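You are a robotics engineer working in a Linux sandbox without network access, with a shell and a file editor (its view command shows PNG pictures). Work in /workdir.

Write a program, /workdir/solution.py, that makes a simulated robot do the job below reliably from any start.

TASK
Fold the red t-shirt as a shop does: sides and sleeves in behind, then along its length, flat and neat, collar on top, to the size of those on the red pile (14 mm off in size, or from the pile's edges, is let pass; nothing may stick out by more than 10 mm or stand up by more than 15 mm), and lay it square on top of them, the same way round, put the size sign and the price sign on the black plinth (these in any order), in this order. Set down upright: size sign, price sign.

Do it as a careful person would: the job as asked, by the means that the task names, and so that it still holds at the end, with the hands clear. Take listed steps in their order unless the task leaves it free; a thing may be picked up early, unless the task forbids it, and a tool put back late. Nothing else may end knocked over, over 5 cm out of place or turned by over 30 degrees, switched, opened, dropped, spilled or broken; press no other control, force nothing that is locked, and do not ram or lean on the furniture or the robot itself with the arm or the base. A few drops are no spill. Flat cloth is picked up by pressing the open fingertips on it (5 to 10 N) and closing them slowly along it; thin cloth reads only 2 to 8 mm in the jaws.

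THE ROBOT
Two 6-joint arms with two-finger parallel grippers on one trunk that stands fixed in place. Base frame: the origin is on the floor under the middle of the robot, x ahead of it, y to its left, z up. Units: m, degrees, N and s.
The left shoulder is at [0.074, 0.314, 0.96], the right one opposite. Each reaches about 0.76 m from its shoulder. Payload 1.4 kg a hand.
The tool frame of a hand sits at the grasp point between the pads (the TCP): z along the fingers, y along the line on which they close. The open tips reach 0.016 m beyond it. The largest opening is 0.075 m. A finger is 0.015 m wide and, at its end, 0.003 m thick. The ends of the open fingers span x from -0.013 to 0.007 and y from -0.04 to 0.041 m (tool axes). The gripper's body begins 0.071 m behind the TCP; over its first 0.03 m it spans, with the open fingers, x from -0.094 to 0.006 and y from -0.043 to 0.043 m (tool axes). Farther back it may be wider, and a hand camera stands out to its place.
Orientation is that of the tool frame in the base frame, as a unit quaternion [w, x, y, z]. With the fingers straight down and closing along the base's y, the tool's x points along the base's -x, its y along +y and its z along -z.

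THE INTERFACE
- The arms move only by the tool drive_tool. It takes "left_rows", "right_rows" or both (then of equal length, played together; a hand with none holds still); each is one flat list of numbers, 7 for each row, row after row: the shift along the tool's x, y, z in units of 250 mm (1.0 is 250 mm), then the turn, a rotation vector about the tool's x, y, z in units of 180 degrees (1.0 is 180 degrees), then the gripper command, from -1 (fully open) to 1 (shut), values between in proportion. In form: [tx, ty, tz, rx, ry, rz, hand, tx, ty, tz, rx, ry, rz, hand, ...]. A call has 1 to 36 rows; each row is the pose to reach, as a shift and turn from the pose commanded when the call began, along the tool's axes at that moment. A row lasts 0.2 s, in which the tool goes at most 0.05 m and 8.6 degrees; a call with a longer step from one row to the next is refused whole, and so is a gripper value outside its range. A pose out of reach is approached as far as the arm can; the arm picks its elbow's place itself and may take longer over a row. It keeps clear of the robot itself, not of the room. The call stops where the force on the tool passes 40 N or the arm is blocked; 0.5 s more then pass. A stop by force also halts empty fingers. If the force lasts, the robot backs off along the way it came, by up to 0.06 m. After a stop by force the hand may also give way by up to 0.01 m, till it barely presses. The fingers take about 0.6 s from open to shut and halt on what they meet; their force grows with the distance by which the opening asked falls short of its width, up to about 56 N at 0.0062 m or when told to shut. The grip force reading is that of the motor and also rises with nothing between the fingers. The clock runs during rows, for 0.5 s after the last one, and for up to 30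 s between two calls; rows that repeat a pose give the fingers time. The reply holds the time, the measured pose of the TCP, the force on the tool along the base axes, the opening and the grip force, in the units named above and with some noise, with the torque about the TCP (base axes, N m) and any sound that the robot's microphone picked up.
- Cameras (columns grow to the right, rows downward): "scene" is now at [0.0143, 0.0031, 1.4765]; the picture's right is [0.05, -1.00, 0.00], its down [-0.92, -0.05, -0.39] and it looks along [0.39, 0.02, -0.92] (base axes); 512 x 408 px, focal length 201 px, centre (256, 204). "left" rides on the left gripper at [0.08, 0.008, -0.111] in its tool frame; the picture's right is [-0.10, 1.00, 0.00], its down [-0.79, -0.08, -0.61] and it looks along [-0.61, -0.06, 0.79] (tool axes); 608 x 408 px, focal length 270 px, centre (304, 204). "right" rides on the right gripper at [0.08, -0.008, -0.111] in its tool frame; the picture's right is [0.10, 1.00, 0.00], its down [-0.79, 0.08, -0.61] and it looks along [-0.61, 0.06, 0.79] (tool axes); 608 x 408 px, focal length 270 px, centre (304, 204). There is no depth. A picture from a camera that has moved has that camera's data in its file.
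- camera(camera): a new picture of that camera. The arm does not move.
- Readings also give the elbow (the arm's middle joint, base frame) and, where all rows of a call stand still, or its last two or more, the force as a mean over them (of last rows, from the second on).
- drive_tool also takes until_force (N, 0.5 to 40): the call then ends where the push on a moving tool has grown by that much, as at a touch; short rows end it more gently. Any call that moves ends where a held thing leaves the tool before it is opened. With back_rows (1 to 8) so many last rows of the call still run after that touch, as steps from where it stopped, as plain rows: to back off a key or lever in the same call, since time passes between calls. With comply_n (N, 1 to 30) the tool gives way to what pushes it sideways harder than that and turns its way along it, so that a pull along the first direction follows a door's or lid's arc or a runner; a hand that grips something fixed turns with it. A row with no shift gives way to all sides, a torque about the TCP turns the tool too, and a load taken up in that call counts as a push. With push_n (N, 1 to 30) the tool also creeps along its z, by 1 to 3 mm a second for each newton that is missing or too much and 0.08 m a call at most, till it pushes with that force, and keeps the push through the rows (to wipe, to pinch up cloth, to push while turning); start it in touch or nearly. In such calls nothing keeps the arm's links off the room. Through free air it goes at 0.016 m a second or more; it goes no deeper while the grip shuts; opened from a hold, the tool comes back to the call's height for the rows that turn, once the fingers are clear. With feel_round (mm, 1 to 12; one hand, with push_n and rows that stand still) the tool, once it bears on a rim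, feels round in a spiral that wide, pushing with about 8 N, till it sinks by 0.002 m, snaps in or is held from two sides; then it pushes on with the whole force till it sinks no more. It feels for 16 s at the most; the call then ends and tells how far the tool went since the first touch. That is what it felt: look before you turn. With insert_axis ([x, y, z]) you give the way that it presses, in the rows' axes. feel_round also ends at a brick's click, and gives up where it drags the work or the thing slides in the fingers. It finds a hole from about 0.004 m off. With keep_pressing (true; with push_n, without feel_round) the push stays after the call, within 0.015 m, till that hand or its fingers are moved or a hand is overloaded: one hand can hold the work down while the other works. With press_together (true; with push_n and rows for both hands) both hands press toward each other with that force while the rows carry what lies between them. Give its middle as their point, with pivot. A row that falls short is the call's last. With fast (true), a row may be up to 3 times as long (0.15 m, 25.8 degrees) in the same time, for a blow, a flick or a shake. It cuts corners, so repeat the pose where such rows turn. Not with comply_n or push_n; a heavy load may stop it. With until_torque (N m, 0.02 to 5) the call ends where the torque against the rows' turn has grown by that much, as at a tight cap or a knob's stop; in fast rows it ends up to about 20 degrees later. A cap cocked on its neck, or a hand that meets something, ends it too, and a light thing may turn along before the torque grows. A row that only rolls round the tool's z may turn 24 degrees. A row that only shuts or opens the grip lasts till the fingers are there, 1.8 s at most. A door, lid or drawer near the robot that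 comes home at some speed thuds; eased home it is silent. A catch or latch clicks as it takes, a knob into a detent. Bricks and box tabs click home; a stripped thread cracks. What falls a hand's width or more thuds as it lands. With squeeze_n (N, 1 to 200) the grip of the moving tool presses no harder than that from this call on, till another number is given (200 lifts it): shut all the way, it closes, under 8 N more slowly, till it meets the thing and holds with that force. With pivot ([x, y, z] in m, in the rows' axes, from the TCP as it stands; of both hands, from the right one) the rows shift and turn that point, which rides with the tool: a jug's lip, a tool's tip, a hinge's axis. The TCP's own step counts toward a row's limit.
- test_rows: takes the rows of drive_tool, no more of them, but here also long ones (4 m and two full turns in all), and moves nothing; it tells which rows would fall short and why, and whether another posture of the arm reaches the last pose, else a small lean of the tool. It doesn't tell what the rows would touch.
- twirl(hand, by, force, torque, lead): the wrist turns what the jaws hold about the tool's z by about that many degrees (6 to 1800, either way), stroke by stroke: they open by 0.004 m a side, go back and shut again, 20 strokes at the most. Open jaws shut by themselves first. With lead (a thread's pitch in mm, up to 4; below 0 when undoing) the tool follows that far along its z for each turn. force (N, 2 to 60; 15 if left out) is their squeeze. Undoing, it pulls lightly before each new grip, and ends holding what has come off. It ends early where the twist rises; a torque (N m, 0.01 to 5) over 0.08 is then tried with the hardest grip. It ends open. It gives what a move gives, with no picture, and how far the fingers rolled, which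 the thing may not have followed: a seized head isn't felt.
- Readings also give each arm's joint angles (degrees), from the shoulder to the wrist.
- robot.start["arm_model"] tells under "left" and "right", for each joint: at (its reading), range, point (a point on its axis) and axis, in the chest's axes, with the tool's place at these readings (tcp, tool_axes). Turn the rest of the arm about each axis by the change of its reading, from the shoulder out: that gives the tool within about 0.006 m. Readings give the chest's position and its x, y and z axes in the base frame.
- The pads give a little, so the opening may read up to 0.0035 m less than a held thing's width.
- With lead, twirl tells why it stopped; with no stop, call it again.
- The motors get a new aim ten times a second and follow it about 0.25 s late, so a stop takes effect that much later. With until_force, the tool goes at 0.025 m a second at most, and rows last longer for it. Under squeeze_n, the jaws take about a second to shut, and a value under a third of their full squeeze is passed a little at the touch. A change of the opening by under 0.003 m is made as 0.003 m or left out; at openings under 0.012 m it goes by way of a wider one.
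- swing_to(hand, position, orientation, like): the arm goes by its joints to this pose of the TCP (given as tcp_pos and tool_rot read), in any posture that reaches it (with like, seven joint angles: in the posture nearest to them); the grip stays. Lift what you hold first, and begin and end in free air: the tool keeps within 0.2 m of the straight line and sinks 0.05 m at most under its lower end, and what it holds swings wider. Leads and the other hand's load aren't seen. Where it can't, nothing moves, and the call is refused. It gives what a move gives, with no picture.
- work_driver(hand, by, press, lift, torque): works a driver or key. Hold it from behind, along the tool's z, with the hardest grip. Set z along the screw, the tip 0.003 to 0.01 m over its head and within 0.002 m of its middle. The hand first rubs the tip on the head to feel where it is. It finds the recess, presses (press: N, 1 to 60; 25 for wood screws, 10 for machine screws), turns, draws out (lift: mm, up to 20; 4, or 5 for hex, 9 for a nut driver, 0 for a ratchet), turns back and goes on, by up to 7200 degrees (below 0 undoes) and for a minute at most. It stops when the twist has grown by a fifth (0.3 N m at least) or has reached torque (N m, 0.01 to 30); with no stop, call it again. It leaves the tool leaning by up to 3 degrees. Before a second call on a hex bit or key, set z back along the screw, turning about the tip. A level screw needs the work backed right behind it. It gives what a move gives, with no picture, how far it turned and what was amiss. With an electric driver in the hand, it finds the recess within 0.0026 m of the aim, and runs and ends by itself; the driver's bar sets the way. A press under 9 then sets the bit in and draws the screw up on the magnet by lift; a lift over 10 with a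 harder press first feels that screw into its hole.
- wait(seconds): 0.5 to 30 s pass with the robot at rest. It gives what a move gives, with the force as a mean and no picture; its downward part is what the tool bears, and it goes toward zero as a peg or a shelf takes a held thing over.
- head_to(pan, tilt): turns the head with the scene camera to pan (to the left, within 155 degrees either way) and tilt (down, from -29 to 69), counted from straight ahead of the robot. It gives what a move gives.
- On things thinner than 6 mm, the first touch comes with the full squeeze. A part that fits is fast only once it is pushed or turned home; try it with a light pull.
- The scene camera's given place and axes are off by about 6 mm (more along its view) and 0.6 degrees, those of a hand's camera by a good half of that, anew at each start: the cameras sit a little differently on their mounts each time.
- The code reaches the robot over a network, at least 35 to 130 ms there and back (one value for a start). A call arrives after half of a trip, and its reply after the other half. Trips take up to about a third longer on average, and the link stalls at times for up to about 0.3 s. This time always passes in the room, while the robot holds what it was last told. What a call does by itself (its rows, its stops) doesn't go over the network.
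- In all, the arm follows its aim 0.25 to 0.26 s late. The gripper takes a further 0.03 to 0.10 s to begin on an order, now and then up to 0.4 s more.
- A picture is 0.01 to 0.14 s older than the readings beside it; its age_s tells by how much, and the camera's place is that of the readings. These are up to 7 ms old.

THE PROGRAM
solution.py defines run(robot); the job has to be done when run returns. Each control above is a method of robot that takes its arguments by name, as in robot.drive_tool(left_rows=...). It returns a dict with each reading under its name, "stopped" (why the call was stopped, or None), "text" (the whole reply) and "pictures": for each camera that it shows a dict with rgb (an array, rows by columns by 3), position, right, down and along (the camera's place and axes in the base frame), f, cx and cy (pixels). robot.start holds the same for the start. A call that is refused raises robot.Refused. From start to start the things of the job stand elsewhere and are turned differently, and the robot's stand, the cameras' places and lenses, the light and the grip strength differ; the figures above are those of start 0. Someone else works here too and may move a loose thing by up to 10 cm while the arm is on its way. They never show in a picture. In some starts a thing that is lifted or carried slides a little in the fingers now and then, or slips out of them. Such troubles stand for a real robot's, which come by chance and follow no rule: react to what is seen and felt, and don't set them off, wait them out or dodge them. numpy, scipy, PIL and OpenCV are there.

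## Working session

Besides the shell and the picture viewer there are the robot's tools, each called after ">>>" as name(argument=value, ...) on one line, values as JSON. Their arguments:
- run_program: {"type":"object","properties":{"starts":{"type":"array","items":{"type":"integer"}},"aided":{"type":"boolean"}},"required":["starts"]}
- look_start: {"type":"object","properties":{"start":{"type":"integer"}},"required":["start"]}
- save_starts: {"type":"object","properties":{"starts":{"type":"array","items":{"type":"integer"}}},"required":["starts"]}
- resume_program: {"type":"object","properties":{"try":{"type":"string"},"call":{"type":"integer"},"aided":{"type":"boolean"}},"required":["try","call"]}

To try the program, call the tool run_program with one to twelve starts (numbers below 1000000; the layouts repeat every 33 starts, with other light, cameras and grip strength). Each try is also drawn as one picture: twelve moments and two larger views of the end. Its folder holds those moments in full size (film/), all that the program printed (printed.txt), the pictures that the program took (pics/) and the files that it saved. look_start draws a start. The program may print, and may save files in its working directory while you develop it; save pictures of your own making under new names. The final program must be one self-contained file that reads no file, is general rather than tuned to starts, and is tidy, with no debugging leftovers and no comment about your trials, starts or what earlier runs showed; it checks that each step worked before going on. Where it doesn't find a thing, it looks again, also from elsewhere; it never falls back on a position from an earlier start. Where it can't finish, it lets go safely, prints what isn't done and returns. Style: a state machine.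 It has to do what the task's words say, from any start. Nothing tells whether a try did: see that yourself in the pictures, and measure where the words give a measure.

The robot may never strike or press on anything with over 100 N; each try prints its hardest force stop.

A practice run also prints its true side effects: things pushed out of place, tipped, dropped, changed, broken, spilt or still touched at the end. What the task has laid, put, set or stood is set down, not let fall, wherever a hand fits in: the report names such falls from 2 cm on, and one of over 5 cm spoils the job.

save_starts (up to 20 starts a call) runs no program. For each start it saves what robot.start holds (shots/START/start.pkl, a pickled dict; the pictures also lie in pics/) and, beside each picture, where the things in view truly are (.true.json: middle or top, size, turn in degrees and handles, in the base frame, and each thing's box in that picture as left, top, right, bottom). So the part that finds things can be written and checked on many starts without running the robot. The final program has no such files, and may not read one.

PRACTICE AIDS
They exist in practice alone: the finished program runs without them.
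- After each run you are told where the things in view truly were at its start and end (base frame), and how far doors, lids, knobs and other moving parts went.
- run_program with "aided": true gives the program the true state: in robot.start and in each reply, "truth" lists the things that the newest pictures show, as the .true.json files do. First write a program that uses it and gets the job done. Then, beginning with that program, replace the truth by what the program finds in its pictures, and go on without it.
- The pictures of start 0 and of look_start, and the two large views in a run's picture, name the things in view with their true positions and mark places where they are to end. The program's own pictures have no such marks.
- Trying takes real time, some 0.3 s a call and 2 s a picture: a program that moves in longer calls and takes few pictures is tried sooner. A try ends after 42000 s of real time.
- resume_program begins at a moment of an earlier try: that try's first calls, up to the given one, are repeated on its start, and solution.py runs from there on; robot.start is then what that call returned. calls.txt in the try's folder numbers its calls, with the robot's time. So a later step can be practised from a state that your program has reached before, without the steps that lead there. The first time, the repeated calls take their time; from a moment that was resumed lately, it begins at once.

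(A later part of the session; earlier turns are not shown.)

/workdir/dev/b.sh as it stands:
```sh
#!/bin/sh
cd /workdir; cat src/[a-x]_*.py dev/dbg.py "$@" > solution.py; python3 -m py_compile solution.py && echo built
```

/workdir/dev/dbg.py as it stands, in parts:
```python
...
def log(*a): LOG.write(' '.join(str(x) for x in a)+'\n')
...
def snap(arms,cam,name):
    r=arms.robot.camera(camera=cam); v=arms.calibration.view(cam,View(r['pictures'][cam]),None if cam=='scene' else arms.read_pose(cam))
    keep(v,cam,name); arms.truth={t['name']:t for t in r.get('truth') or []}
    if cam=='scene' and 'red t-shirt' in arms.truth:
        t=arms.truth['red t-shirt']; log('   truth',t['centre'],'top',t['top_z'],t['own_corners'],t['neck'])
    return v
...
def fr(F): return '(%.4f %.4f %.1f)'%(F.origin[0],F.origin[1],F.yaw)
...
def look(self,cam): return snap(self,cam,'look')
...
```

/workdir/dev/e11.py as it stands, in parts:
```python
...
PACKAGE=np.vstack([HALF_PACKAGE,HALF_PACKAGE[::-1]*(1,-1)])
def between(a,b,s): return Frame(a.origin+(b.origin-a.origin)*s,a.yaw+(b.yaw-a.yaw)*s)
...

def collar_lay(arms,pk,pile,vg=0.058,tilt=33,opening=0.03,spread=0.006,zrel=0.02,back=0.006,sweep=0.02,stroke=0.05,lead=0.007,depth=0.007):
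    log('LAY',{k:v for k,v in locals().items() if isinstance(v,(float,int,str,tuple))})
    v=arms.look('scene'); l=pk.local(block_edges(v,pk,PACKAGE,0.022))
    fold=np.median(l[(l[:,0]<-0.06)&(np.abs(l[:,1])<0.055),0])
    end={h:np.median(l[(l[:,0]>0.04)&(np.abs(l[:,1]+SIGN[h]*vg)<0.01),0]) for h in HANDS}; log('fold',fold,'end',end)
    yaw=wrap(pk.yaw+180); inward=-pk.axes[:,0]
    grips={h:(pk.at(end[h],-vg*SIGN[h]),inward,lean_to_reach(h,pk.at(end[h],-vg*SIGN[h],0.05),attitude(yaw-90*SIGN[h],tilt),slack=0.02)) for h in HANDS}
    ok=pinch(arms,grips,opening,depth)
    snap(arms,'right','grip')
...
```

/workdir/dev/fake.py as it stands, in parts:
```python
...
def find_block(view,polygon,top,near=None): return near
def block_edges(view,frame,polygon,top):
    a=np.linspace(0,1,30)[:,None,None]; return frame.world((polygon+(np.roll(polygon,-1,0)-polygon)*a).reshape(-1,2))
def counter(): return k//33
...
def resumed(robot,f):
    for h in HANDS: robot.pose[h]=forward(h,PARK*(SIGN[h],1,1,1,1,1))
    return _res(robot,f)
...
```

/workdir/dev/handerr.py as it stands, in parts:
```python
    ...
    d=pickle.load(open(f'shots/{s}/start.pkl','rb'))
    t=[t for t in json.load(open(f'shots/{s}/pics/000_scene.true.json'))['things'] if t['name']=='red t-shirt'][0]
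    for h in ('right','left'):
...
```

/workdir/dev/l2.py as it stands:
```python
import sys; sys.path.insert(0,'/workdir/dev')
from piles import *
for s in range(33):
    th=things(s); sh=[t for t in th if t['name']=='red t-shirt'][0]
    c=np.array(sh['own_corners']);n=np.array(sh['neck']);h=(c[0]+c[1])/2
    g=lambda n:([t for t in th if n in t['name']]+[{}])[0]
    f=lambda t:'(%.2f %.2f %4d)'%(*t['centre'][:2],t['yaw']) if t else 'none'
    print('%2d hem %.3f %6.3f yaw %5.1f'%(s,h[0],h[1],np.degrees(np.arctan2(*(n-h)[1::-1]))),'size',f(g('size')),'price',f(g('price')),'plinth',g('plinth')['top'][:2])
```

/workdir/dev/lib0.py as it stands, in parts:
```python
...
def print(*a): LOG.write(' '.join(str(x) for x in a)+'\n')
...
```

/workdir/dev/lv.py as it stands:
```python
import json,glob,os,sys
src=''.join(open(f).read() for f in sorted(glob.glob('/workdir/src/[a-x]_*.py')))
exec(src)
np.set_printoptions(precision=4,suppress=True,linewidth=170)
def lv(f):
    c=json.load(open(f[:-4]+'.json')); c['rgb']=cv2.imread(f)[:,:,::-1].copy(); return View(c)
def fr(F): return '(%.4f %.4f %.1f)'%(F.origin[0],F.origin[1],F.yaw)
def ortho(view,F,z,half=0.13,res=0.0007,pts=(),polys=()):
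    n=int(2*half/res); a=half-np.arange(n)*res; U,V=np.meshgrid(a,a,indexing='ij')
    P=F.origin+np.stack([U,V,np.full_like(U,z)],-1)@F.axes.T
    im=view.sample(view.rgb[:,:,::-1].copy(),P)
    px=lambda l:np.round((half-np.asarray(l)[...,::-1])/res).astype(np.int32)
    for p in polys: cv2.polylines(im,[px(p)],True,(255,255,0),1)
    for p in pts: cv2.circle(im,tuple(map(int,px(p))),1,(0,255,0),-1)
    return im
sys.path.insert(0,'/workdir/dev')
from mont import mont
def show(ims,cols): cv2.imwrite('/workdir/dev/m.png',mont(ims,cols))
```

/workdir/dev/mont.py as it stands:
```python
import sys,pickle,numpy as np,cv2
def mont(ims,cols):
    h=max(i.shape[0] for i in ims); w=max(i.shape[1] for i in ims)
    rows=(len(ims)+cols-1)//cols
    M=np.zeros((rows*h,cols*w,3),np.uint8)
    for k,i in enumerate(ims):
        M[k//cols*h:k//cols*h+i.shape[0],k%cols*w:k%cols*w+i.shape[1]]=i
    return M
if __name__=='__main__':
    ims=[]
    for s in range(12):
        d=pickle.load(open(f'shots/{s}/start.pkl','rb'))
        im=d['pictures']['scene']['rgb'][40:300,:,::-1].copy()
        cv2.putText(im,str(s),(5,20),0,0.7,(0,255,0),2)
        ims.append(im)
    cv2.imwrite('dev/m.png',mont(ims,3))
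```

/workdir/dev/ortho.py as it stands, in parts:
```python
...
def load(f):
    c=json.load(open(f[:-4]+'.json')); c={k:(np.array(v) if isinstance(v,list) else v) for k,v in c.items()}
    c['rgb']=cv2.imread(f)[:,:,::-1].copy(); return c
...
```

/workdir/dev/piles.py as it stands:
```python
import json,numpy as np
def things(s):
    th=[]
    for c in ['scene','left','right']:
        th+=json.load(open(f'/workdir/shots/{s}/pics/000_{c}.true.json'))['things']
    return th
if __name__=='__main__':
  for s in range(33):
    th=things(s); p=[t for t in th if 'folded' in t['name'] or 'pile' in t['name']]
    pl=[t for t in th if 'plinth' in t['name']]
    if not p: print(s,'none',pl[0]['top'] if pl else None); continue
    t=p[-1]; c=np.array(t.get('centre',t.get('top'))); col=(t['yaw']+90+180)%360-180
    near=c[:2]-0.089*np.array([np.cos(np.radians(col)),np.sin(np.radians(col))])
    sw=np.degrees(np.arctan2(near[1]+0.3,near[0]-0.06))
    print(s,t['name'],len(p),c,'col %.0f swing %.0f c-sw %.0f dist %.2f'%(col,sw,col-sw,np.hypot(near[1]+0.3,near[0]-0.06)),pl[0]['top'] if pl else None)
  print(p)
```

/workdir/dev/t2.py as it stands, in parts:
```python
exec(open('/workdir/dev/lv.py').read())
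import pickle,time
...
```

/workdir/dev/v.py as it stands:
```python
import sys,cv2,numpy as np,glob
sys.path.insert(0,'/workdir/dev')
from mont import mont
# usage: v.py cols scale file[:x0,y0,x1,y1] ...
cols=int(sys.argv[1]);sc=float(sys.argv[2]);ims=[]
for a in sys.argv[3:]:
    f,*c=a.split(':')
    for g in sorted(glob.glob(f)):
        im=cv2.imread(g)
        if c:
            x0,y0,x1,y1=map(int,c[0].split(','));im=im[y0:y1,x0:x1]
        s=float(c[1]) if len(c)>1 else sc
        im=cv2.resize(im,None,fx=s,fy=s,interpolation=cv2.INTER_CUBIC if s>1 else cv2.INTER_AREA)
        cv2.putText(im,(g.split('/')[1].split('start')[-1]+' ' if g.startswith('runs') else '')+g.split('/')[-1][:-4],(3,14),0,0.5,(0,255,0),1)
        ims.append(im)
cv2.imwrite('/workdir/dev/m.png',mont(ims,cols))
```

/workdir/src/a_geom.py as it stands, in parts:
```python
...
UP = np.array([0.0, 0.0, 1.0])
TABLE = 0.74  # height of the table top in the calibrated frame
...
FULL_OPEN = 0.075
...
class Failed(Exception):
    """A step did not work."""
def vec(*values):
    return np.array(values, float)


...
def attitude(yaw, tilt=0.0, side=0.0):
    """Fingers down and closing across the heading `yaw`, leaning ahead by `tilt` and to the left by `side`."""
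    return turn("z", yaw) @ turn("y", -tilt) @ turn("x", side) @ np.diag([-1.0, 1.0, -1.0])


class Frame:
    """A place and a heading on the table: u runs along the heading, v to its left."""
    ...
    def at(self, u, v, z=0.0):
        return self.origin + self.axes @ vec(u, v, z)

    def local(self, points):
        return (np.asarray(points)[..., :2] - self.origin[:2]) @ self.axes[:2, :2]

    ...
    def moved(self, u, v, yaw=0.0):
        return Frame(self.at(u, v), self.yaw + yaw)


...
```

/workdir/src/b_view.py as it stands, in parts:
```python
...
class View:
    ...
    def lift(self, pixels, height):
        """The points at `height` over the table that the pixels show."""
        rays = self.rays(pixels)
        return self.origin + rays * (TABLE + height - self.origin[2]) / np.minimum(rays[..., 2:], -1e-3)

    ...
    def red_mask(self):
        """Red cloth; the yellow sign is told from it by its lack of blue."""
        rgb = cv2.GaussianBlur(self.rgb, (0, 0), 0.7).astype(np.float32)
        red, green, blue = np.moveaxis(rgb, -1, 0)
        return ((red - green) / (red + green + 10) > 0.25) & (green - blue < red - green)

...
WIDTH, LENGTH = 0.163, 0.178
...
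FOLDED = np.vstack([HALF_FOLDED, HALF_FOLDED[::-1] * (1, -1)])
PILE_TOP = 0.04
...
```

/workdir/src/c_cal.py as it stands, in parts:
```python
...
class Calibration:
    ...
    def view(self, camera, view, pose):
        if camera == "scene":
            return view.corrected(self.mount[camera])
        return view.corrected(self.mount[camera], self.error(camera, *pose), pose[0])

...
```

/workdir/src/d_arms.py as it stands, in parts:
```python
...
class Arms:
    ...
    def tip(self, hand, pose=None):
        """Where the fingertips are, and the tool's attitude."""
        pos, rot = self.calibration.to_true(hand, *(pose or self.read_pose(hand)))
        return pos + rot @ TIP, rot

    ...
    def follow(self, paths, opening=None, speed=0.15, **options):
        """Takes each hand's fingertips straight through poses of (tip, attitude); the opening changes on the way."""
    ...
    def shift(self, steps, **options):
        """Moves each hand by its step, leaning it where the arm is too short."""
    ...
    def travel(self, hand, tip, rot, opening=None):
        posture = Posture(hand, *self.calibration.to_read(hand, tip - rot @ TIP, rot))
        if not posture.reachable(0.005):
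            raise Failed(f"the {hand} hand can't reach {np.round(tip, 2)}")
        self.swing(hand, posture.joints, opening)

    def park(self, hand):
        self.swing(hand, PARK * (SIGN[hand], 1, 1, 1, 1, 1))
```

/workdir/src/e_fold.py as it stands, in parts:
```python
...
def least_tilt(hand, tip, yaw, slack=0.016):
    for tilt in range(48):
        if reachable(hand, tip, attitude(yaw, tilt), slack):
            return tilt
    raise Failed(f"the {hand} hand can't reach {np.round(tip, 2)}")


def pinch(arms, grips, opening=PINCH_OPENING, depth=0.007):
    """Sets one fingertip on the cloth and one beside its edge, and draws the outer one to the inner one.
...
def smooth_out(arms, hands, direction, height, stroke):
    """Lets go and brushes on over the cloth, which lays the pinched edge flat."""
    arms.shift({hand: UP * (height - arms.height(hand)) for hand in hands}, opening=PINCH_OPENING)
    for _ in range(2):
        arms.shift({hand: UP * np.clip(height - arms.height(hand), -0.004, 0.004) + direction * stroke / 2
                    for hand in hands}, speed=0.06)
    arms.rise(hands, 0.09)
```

View /workdir/dev/m.png

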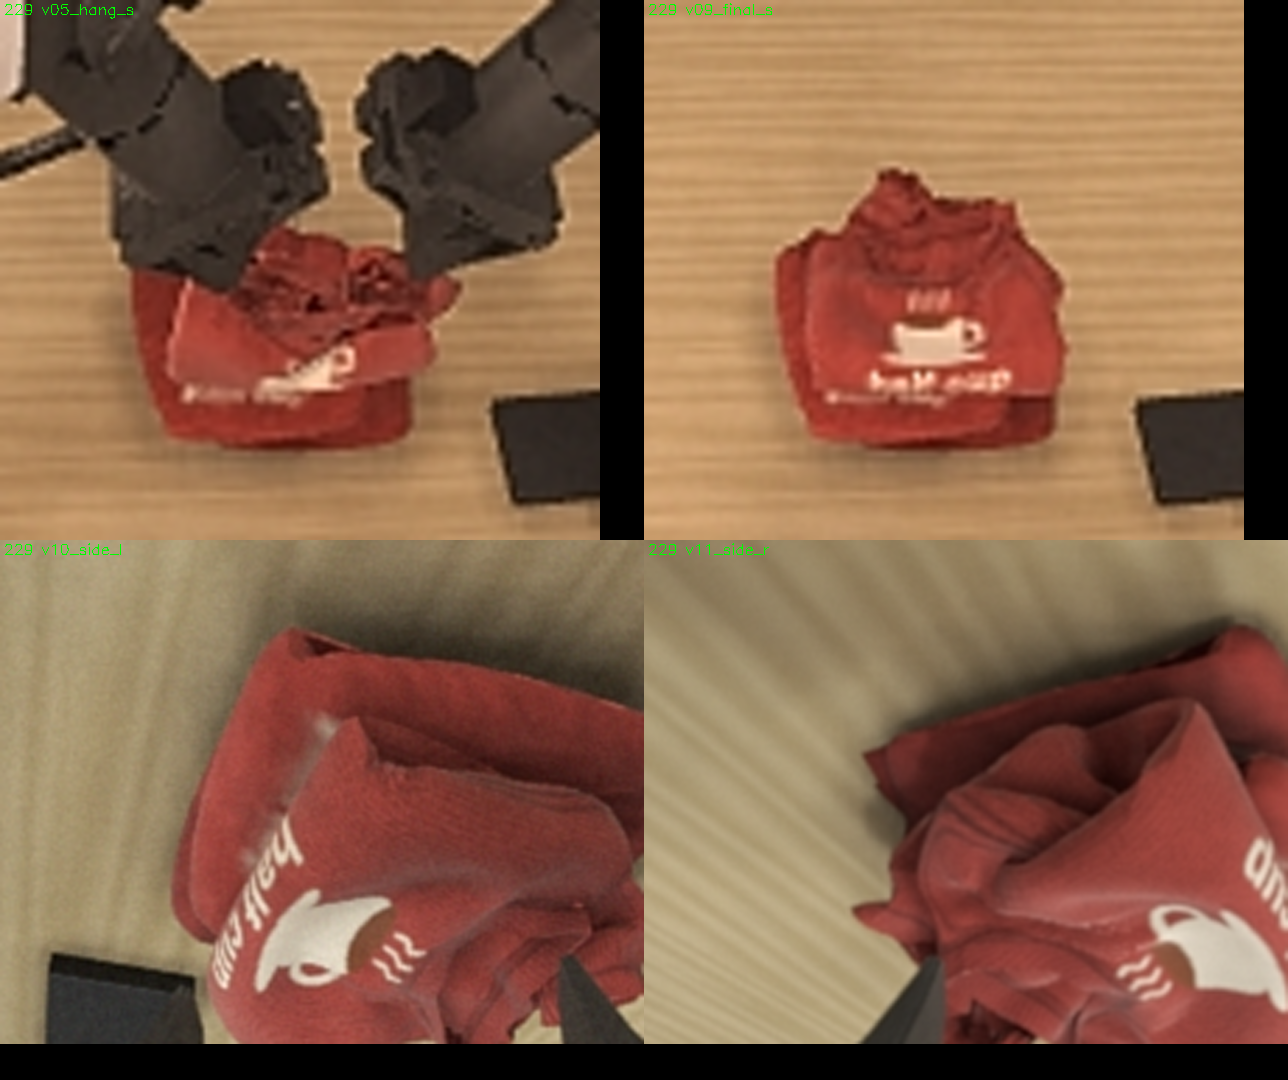

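View /workdir/runs/017_start229/film.png

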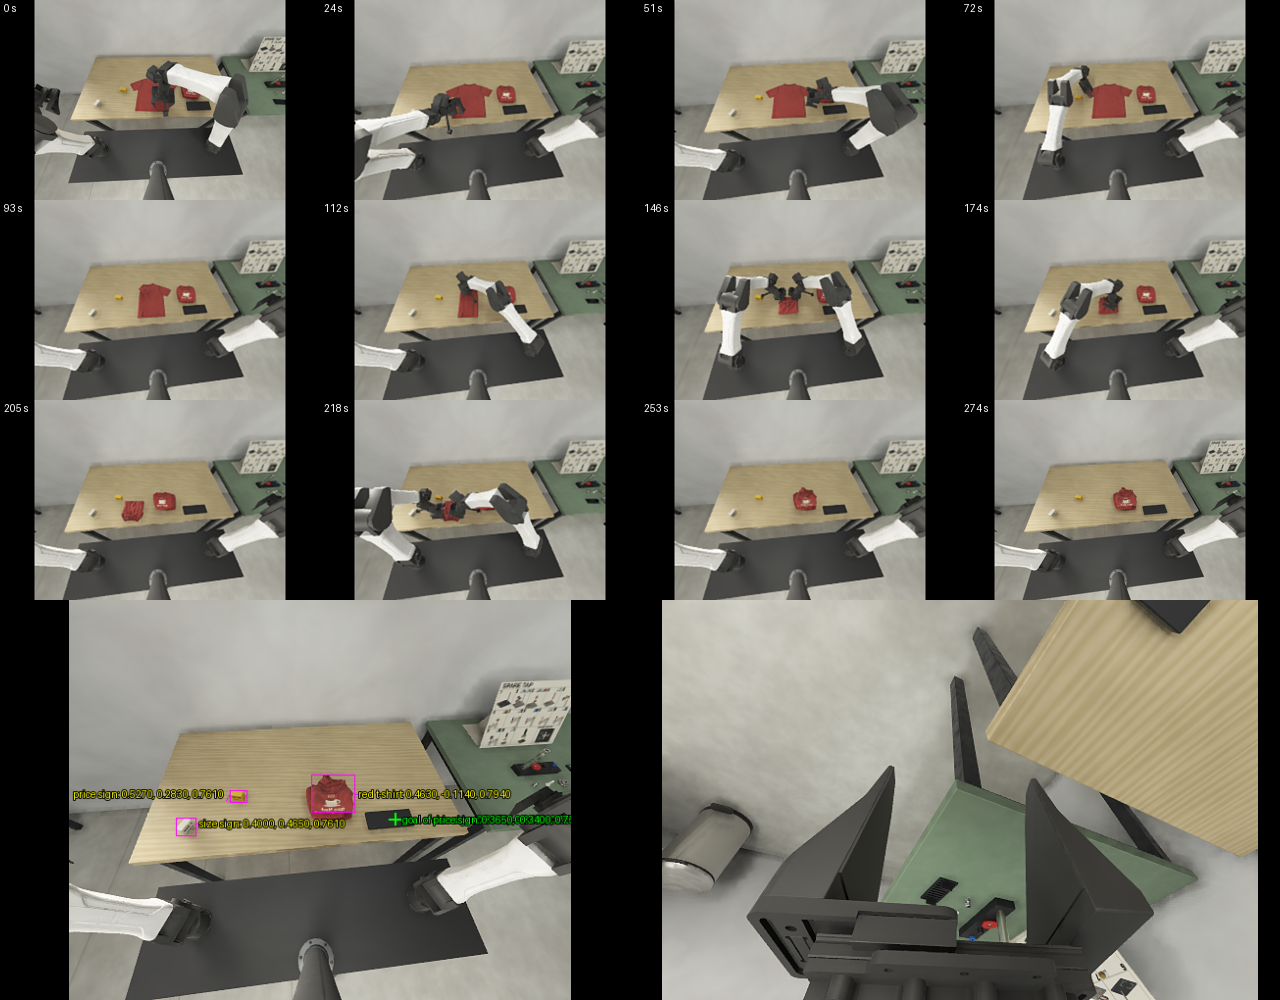

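```bash
cd /workdir; python3 - <<'E'
s=open('dev/e11.py').read()
open('dev/h11.py','w').write(s[:s.index('def collar_lay')])
E
cat > dev/e12.py <<'E'
def slide_on(arms,pk,pile,lift=0.075,opening=0.03,ug=0.0,zrel=0.018,over=0.0,sweep=0.02):
    log('SLIDE',{k:v for k,v in locals().items() if isinstance(v,(float,int,str,tuple))})
    h='right'
    v=arms.look('scene'); l=pk.local(block_edges(v,pk,PACKAGE,0.022))
    side=np.median(l[(l[:,1]<-0.05)&(np.abs(l[:,0]-ug)<0.02),1]); log('side',side)
    e=pk.at(ug,side); tilt=least_tilt(h,e+0.05*UP,pk.yaw,0.02); rot=attitude(pk.yaw,tilt)
    if not pinch(arms,{h:(e,rot[:,1],rot)},opening): raise Failed('pinch')
    snap(arms,h,'grip')
    g=pk.local(arms.tip(h)[0]); log('g',g)
    def pose(F,v,z):
        t=F.at(g[0],v,z); return t,attitude(F.yaw,max(tilt,least_tilt(h,t,F.yaw,0.02)))
    a=pk; b=pile.moved(0,WIDTH+0.03)
    arms.follow({h:[pose(between(a,b,s),g[1],0.015+(lift-0.015)*s**2) for s in np.linspace(0,1,7)[1:]]},speed=0.06)
    snap(arms,h,'lifted'); snap(arms,'left','lifted')
    arms.follow({h:[pose(pile,0.04,lift)]},speed=0.06); snap(arms,h,'half'); snap(arms,'left','half')
    arms.follow({h:[pose(pile,0.0,lift),pose(pile,g[1]+0.02,PILE_TOP+zrel+0.004),pose(pile,g[1]-over,PILE_TOP+zrel)]},speed=0.06); snap(arms,h,'laid'); snap(arms,'left','laid')
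    arms.shift({h:-pile.axes[:,1]*0.013},opening=0.03,speed=0.02)
    smooth_out(arms,(h,),-pile.axes[:,1],PILE_TOP+sweep,0.04)
    snap(arms,h,'free'); arms.park(h); snap(arms,'left','free'); snap(arms,'scene','final')

def run(robot):
    k=counter()
    arms=resumed(robot,'013_start229')
    try:
        v=arms.look('scene')
        pile=find_block(v,FOLDED,PILE_TOP,Frame((0.53,-0.3),0)); pk=find_block(v,PACKAGE,0.022,Frame((0.43,0.04),0)); log('pile',fr(pile),'pk',fr(pk))
        arms.travel('left',vec(0.50,0.06,TABLE+0.13),attitude(-75,48),FULL_OPEN) if False else arms.travel('left',vec(0.52,0.14,TABLE+0.12),attitude(-85,48),FULL_OPEN)
        slide_on(arms,pk,pile,**[dict(),dict(lift=0.1)][k])
    except Exception as e:
        import traceback; log(traceback.format_exc())
E
dev/b.sh dev/h11.py dev/e12.py; python3 dev/fake.py 31 3; echo 0 > dev/counter
```

```text
built
  pic v11_free_l
  pic v12_final_s
```

>>> resume_program(try="013_start229", call=93, aided=true)

```text
start 229: the program ran to its end; ended at 199 s after 27 calls; force stops 0; side effects: none; picture: runs/018_start229/film.png
truly, at the start (base frame, m): red t-shirt middle [0.51, 0.028, 0.742], its own corners (two of the hem, then the upper outer ends) [[0.32, -0.097, 0.742], [0.335, 0.172, 0.745], [0.609, 0.232, 0.743], [0.586, -0.186, 0.743]], the middle of its top edge [0.67, 0.019, 0.742], 100% lying open; size sign middle [0.4, 0.465, 0.761], turned -28.0 degrees; black plinth top [0.365, -0.34, 0.755], turned -90.0 degrees; price sign middle [0.527, 0.283, 0.761], turned 75.0 degrees; folded red t-shirt middle [0.522, -0.304, 0.77], turned -96.0 degrees; folded red t-shirt middle [0.518, -0.306, 0.75], turned -99.0 degrees
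truly, at the end (base frame, m): red t-shirt middle [0.516, -0.286, 0.789], its own corners (two of the hem, then the upper outer ends) [[0.591, -0.346, 0.787], [0.598, -0.259, 0.787], [0.551, -0.294, 0.786], [0.551, -0.271, 0.79]], the middle of its top edge [0.606, -0.302, 0.782], 29% lying open; size sign middle [0.4, 0.465, 0.761], turned -28.0 degrees; black plinth top [0.365, -0.34, 0.755], turned -90.0 degrees; price sign middle [0.527, 0.283, 0.761], turned 75.0 degrees
```

```bash
cd /workdir; cut -c1-150 runs/018_start229/log.txt | grep -v "pic v" | tail -22; python3 dev/v.py 3 1.2 'runs/018*/v*grip_r.png:100,0,500,260' 'runs/018*/v*lifted_r.png:100,0,500,260' 'runs/018*/v*half_r.png:100,0,500,260' 'runs/018*/v*laid_r.png:100,0,500,260' 'runs/018*/v*free_r.png:100,0,500,260' 'runs/018*/v*lifted_l.png:200,70,400,200:2.4' 'runs/018*/v*half_l.png:200,70,400,200:2.4' 'runs/018*/v*free_l.png:200,70,400,200:2.4' 'runs/018*/v*final_s.png:260,150,380,228:4'
```

```text
   truth [0.433, 0.036, 0.753] top 0.774 [[0.516, 0.0, 0.748], [0.508, 0.064, 0.747], [0.469, 0.028, 0.748], [0.465, 0.056, 0.75]] [0.526, 0.029, 0.74
pile (0.5311 -0.2999 -5.2) pk (0.4563 0.0344 -3.0)
  #3 t=170.9 l n=27 tip=[519.7 141.7 119.9] d=[-0.  2.  0.] z=[ 0.06 -0.74 -0.67] F=[-6.8, -0.3, 0.5] w=74.6 gf=0.1 wall=7   
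SLIDE {'lift': 0.075, 'opening': 0.03, 'ug': 0.0, 'zrel': 0.018, 'over': 0.0, 'sweep': 0.02}
   truth [0.433, 0.036, 0.753] top 0.774 [[0.516, 0.0, 0.748], [0.508, 0.064, 0.747], [0.469, 0.028, 0.748], [0.465, 0.056, 0.75]] [0.526, 0.029, 0.74
side -0.07952418070277276
  #5 t=176.1 r n=22 tip=[452.1 -33.8  51.3] d=[-1.  0.  1.] z=[-0.  0. -1.] F=[-10.2, -6.8, 0.6] w=30.2 gf=0.0 wall=10   
  #6 t=177.3 r n=3 tip=[452.2 -34.7  11.3] d=[-0. -1.  3.] z=[-0.  0. -1.] F=[3.4, 2.7, 1.7] w=30.2 gf=0.1 wall=14   
  #7 t=178.5 r n=3 tip=[450.3 -33.5   4.3] d=[-2.  0. 11.] z=[-0.01  0.01 -1.  ] F=[-4.1, -3.1, 14.5] w=30.0 gf=0.1 wall=23   
  #8 t=180.2 r n=6 tip=[450.8 -21.6   4.4] d=[-3. -3. 12.] z=[-0.02 -0.01 -1.  ] F=[-4.1, -4.4, 14.2] w=4.0 gf=54.2 wall=38   
g [-0.0025 -0.0563]
  #10 t=184.8 r n=19 tip=[ 540.  -161.8   73.3] d=[-1.  2. -2.] z=[ 0.17 -0.01 -0.99] F=[-5.8, -2.0, -2.4] w=4.0 gf=53.8 wall=73   
  #13 t=187.3 r n=9 tip=[ 533.4 -259.4   76.1] d=[1. 0. 1.] z=[ 0.07 -0.01 -1.  ] F=[-12.0, 0.1, -0.9] w=4.0 gf=54.1 wall=91   
  #16 t=190.1 r n=10 tip=[ 522.9 -354.2   57.7] d=[-1.  1. -0.] z=[ 0.03  0.   -1.  ] F=[8.7, 1.0, -0.7] w=4.0 gf=54.1 wall=114   
  #19 t=191.6 r n=4 tip=[ 522.4 -368.1   58.7] d=[-0.  1.  1.] z=[ 0.03 -0.   -1.  ] F=[-6.9, 1.4, -0.1] w=30.0 gf=0.2 wall=127   
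  #20 t=192.4 r n=1 tip=[ 522.4 -367.9   59.5] d=[-0.  1.  0.] z=[ 0.03 -0.   -1.  ] F=[-1.7, 1.1, -0.5] w=30.0 gf=1.0 wall=131   
  #21 t=193.4 r n=2 tip=[ 521.3 -388.4   61.5] d=[1. 0. 2.] z=[ 0.04 -0.   -1.  ] F=[-7.5, 2.5, 0.2] w=30.0 gf=0.0 wall=138   
  #22 t=194.4 r n=2 tip=[ 518.9 -408.9   59.8] d=[ 0. -0.  2.] z=[ 0.04 -0.01 -1.  ] F=[-5.8, 1.3, 0.2] w=30.0 gf=0.1 wall=145   
  #23 t=195.4 r n=2 tip=[ 517.7 -409.2   88.3] d=[-1. -1. -0.] z=[ 0.04 -0.01 -1.  ] F=[-8.3, 1.6, -1.8] w=30.0 gf=0.1 wall=149   
  #25 t=198.7 r n=13 tip=[ 193.6 -580.3  231.5] d=[ 1. -2. -1.] z=[ 0.04 -0.05 -1.  ] F=[3.3, -6.0, 2.7] w=30.0 gf=0.0 wall=151   
   truth [0.516, -0.286, 0.789] top 0.815 [[0.591, -0.346, 0.787], [0.598, -0.259, 0.787], [0.551, -0.294, 0.786], [0.551, -0.271, 0.79]] [0.606, -0.3
```

View /workdir/dev/m.png

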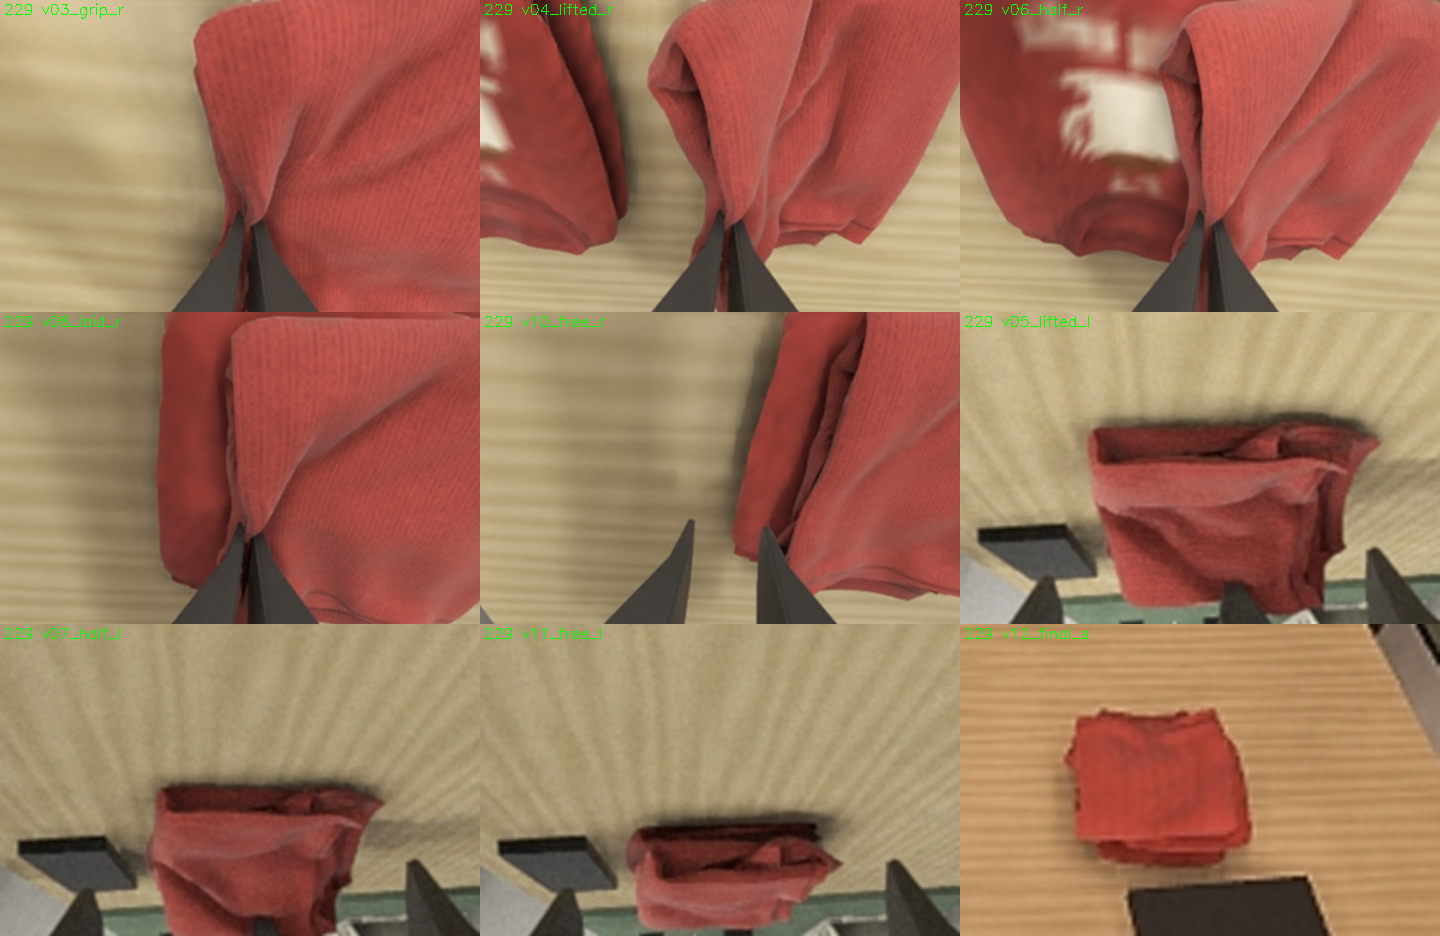

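```bash
cd /workdir; python3 - <<'E'
exec(open('/workdir/dev/lv.py').read())
ims=[]
for s in range(33):
    for c in ('left',):
        for t in json.load(open(f'shots/{s}/pics/000_{c}.true.json'))['things']:
            if 'sign' in t['name'] and 'box' in t:
                b=t['box']; w=max(b[2]-b[0],b[3]-b[1])
                if w<38 or min(b[:2])<2: continue
                im=cv2.imread(f'shots/{s}/pics/000_{c}.png'); cx,cy=(b[0]+b[2])//2,(b[1]+b[3])//2
                p=cv2.getRectSubPix(im,(100,100),(cx,cy)); p=cv2.resize(p,None,fx=1.8,fy=1.8,interpolation=cv2.INTER_CUBIC); cv2.putText(p,str(s),(3,14),0,0.5,(0,255,0),1); ims.append(p[::-1,::-1].copy())
print(len(ims)); print([t for t in json.load(open('shots/0/pics/000_scene.true.json'))['things'] if 'sign' in t['name'] or 'plinth' in t['name']])
ims=ims[:16]
for s in range(0,33,2):
    for t in json.load(open(f'shots/{s}/pics/000_scene.true.json'))['things']:
        if 'sign' in t['name'] and 'box' in t and len(ims)<32:
            b=t['box']; im=cv2.imread(f'shots/{s}/pics/000_scene.png'); cx,cy=(b[0]+b[2])//2,(b[1]+b[3])//2
            ims.append(cv2.resize(cv2.getRectSubPix(im,(45,45),(cx,cy)),None,fx=4,fy=4,interpolation=cv2.INTER_CUBIC))
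show(ims,8)
E
python3 dev/l2.py
```

```text
46
[{'name': 'size sign', 'centre': [0.403, 0.256, 0.761], 'size': [0.052, 0.026, 0.042], 'yaw': -17.0, 'tilt': 0, 'foot_top_z': [0.74, 0.782], 'box': [192, 177, 206, 193]}, {'name': 'black plinth', 'top': [0.415, -0.34, 0.755], 'size': [0.184, 0.07], 'yaw': -90.0}, {'name': 'price sign', 'centre': [0.531, 0.432, 0.761], 'size': [0.052, 0.026, 0.042], 'yaw': -111.0, 'tilt': 0, 'foot_top_z': [0.74, 0.782], 'box': [155, 151, 172, 165]}]
 0 hem 0.390  0.026 yaw   1.1 size (0.40 0.26  -17) price (0.53 0.43 -111) plinth [0.415, -0.34]
 1 hem 0.312 -0.038 yaw  -6.3 size (0.40 0.32 -104) price (0.47 0.22 -118) plinth [0.315, -0.44]
 2 hem 0.291  0.010 yaw   5.2 size (0.25 0.46  -86) price (0.26 0.31  153) plinth [0.265, -0.34]
 3 hem 0.268  0.026 yaw  -2.4 size (0.30 0.26   51) price (0.41 0.35   16) plinth [0.315, -0.39]
 4 hem 0.366  0.000 yaw   3.5 size (0.42 0.24  159) price (0.64 0.32 -140) plinth [0.365, -0.34]
 5 hem 0.331 -0.011 yaw   7.0 size (0.47 0.46  -97) price (0.37 0.26 -153) plinth [0.365, -0.34]
 6 hem 0.267 -0.081 yaw  -5.5 size (0.34 0.14  160) price (0.39 0.23  163) plinth [0.315, -0.44]
 7 hem 0.357 -0.015 yaw  -2.6 size (0.37 0.26   30) price (0.41 0.14   33) plinth [0.365, -0.44]
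 8 hem 0.363 -0.054 yaw  -3.3 size (0.44 0.27  -99) price (0.48 0.12  170) plinth [0.415, -0.44]
 9 hem 0.300 -0.068 yaw   1.8 size (0.39 0.12 -124) price (0.58 0.33 -101) plinth [0.365, -0.44]
10 hem 0.278  0.024 yaw   0.1 size (0.38 0.39  164) price (0.59 0.20  -84) plinth [0.315, -0.44]
11 hem 0.365  0.043 yaw  15.3 size (0.47 0.39   73) price (0.54 0.45  165) plinth [0.365, -0.29]
12 hem 0.296  0.032 yaw  15.2 size (0.32 0.36 -120) price (0.45 0.44  -40) plinth [0.315, -0.29]
13 hem 0.394 -0.061 yaw   9.4 size (0.37 0.25 -173) price (0.43 0.17  -61) plinth [0.415, -0.39]
14 hem 0.341 -0.066 yaw  -2.4 size (0.34 0.18   16) price (0.55 0.22  -72) plinth [0.365, -0.44]
15 hem 0.283  0.002 yaw   4.6 size (0.39 0.22  -12) price (0.31 0.26   66) plinth [0.315, -0.34]
16 hem 0.339  0.001 yaw   1.2 size (0.44 0.21  163) price (0.41 0.39 -156) plinth [0.415, -0.34]
17 hem 0.314 -0.045 yaw   8.9 size (0.37 0.31   51) price (0.47 0.33  165) plinth [0.315, -0.39]
18 hem 0.327 -0.077 yaw  -4.1 size (0.37 0.21    1) price (0.37 0.29  145) plinth [0.365, -0.44]
19 hem 0.406 -0.106 yaw   4.3 size (0.40 0.20 -114) price (0.48 0.34  150) plinth [0.415, -0.44]
20 hem 0.360 -0.031 yaw  -3.1 size (0.42 0.21  -69) price (0.51 0.13  -42) plinth [0.415, -0.49]
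21 hem 0.365 -0.052 yaw   7.1 size (0.39 0.35  -58) price (0.34 0.27  123) plinth [0.365, -0.39]
22 hem 0.296 -0.063 yaw  13.3 size (0.25 0.28  -47) price (0.41 0.27  -65) plinth [0.265, -0.39]
23 hem 0.275 -0.113 yaw   2.8 size (0.34 0.40  -74) price (0.27 0.27 -132) plinth [0.265, -0.44]
24 hem 0.370 -0.048 yaw   6.8 size (0.40 0.30   91) price (0.44 0.37    8) plinth [0.365, -0.39]
25 hem 0.290 -0.074 yaw   0.1 size (0.36 0.12  -39) price (0.59 0.22   30) plinth [0.315, -0.44]
26 hem 0.259 -0.064 yaw  -8.0 size (0.38 0.16  -49) price (0.56 0.15  113) plinth [0.265, -0.49]
27 hem 0.247  0.092 yaw   2.4 size (0.38 0.38 -127) price (0.45 0.37  -50) plinth [0.315, -0.29]
28 hem 0.310 -0.091 yaw   7.5 size (0.33 0.23  -93) price (0.48 0.28    0) plinth [0.365, -0.44]
29 hem 0.251  0.012 yaw   2.4 size (0.27 0.31    3) price (0.39 0.28   78) plinth [0.265, -0.39]
30 hem 0.291  0.042 yaw  -2.3 size (0.47 0.29   -9) price (0.57 0.39   51) plinth [0.365, -0.34]
31 hem 0.328  0.037 yaw  -3.1 size (0.40 0.47  -28) price (0.53 0.28   75) plinth [0.365, -0.34]
32 hem 0.340  0.115 yaw  -9.7 size (0.32 0.37  116) price (0.50 0.47  -26) plinth [0.315, -0.29]
```

View /workdir/dev/m.png

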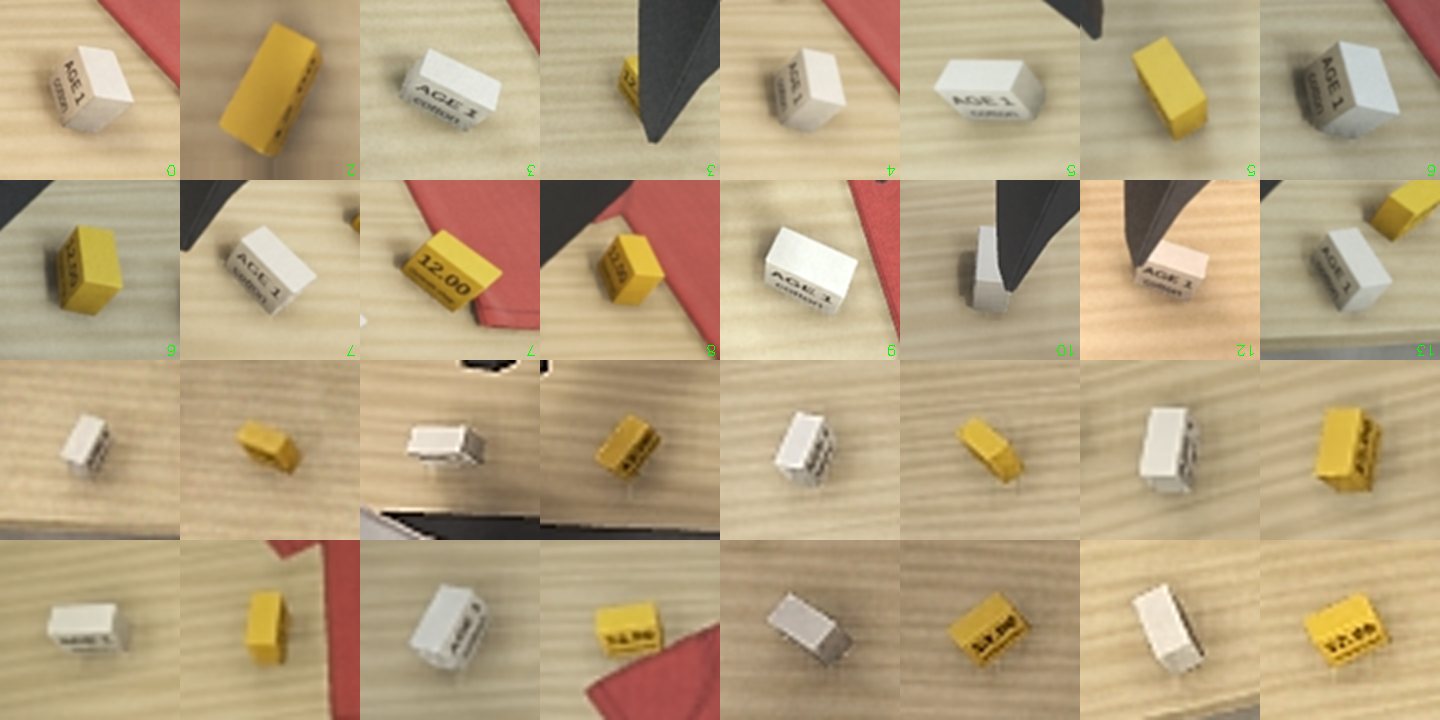

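```bash
cd /workdir; cat > src/b_view2.py <<'E'


SIGN_SIZE = vec(0.052, 0.026, 0.042)
SIGN_NAMES = ("size sign", "price sign")  # the white one and the yellow one
PLINTH_TOP = 0.015
PLINTH = np.array([(-1, 1), (1, 1), (1, -1), (-1, -1)]) * (0.035, 0.092)


class Tabletop:
    """What a view shows on the table, told by its colour next to that of the wood."""

    def __init__(self, view):
        self.view = view
        rgb = cv2.GaussianBlur(view.rgb.astype(np.float32), (0, 0), 0.6) + 4
        self.red = view.red_mask()
        self.points = view.lift(np.moveaxis(np.indices(rgb.shape[:2])[::-1], 0, -1), 0)
        x, y = self.points[..., 0], self.points[..., 1]
        middle = (np.abs(x - 0.55) < 0.22) & (np.abs(y) < 0.55) & ~self.red
        if middle.sum() < 2000:
            raise Failed("the table is not in view")
        middle &= rgb[..., 1] > 0.6 * np.percentile(rgb[middle, 1], 90)
        self.blueness = rgb[..., 2] / rgb[..., 1] / np.median(rgb[middle, 2] / rgb[middle, 1])
        self.warmth = rgb[..., 0] / rgb[..., 1] / np.median(rgb[middle, 0] / rgb[middle, 1])
        self.light = rgb[..., 1] / np.median(rgb[middle, 1])
E
python3 - <<'E'
exec(open('/workdir/dev/lv.py').read())
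ims=[]
for s in (0,2,6,12,19,27):
    for c in ('scene','left'):
        v=lv(f'shots/{s}/pics/000_{c}.png'); 
        try: T=Tabletop(v)
        except Failed: continue
        im=cv2.applyColorMap(np.clip((T.blueness-0.6)*255/0.9,0,255).astype(np.uint8),cv2.COLORMAP_JET); im[T.red]=0
        ims.append(cv2.resize(im,None,fx=0.6,fy=0.6,interpolation=cv2.INTER_AREA))
show(ims,4)
for s in range(33):
    out=[]
    for c in ('scene','left'):
        v=lv(f'shots/{s}/pics/000_{c}.png')
        try: T=Tabletop(v)
        except Failed: continue
        for t in json.load(open(f'shots/{s}/pics/000_{c}.true.json'))['things']:
            if 'sign' in t['name'] and 'box' in t:
                b=t['box']; cx,cy=(b[0]+b[2])//2,(b[1]+b[3])//2; w=(slice(max(cy-2,0),cy+3),slice(max(cx-2,0),cx+3))
                out.append('%s%s %.2f %.2f %.2f'%(c[0],t['name'][0],np.median(T.blueness[w]),np.median(T.warmth[w]),np.median(T.light[w])))
    if s%2==0: print(s,' | '.join(out))
E
```

```text
0 ss 1.15 0.94 1.06 | sp 0.54 1.11 0.87 | ls 1.06 0.99 1.00 | lp 0.53 1.12 0.78
2 ss 1.18 0.93 1.26 | sp 0.49 1.15 0.66 | ls 1.20 0.92 1.29 | lp 0.49 1.14 0.81
4 ss 1.14 0.94 1.12 | sp 0.48 1.08 1.03 | ls 1.14 0.95 1.10
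6 ss 1.19 0.93 1.35 | sp 0.51 1.08 1.13 | ls 1.05 0.99 0.89 | lp 0.50 1.05 1.16
8 ss 1.22 0.93 1.34 | sp 0.49 1.08 1.14 | ls 1.14 0.95 1.11 | lp 0.38 1.22 0.66
10 ss 1.16 0.94 1.15 | sp 0.47 1.11 1.01 | ls 1.17 0.94 1.16
12 ss 1.18 0.93 1.19 | sp 0.48 1.12 0.88 | ls 1.13 0.96 0.94 | lp 0.46 1.03 1.08
14 ss 1.21 0.92 1.28 | sp 0.47 1.08 1.01 | ls 1.03 1.01 0.66 | lp 0.46 1.06 1.04
16 ss 1.14 0.95 1.06 | sp 0.54 1.08 1.03 | ls 1.18 0.93 1.15 | lp 0.56 1.06 1.08
18 ss 1.16 0.93 1.23 | sp 0.56 1.10 0.95 | ls 1.15 0.90 1.20 | lp 0.48 1.05 0.97
20 ss 1.16 0.93 1.25 | sp 0.48 1.09 1.03 | ls 1.16 0.94 1.23 | lp 0.52 1.07 1.04
22 ss 1.17 0.93 1.14 | sp 0.48 1.12 0.82 | ls 1.17 0.95 1.15 | lp 0.47 1.11 0.87
24 ss 1.19 0.93 1.26 | sp 0.49 1.11 0.98 | ls 1.18 0.93 1.23 | lp 0.49 1.11 0.93
26 ss 1.18 0.94 1.29 | sp 0.49 1.12 0.99 | ls 1.21 0.93 1.27 | lp 0.46 1.14 0.90
28 ss 1.17 0.93 1.19 | sp 0.52 1.10 1.00 | ls 1.18 0.93 1.17 | lp 0.53 1.06 1.07
30 ss 1.18 0.95 1.15 | sp 0.48 1.10 1.03 | lp 0.40 1.16 0.72
32 ss 1.16 0.92 1.13 | sp 0.44 1.13 0.78 | ls 1.19 0.94 1.21 | lp 0.48 1.06 1.07
```

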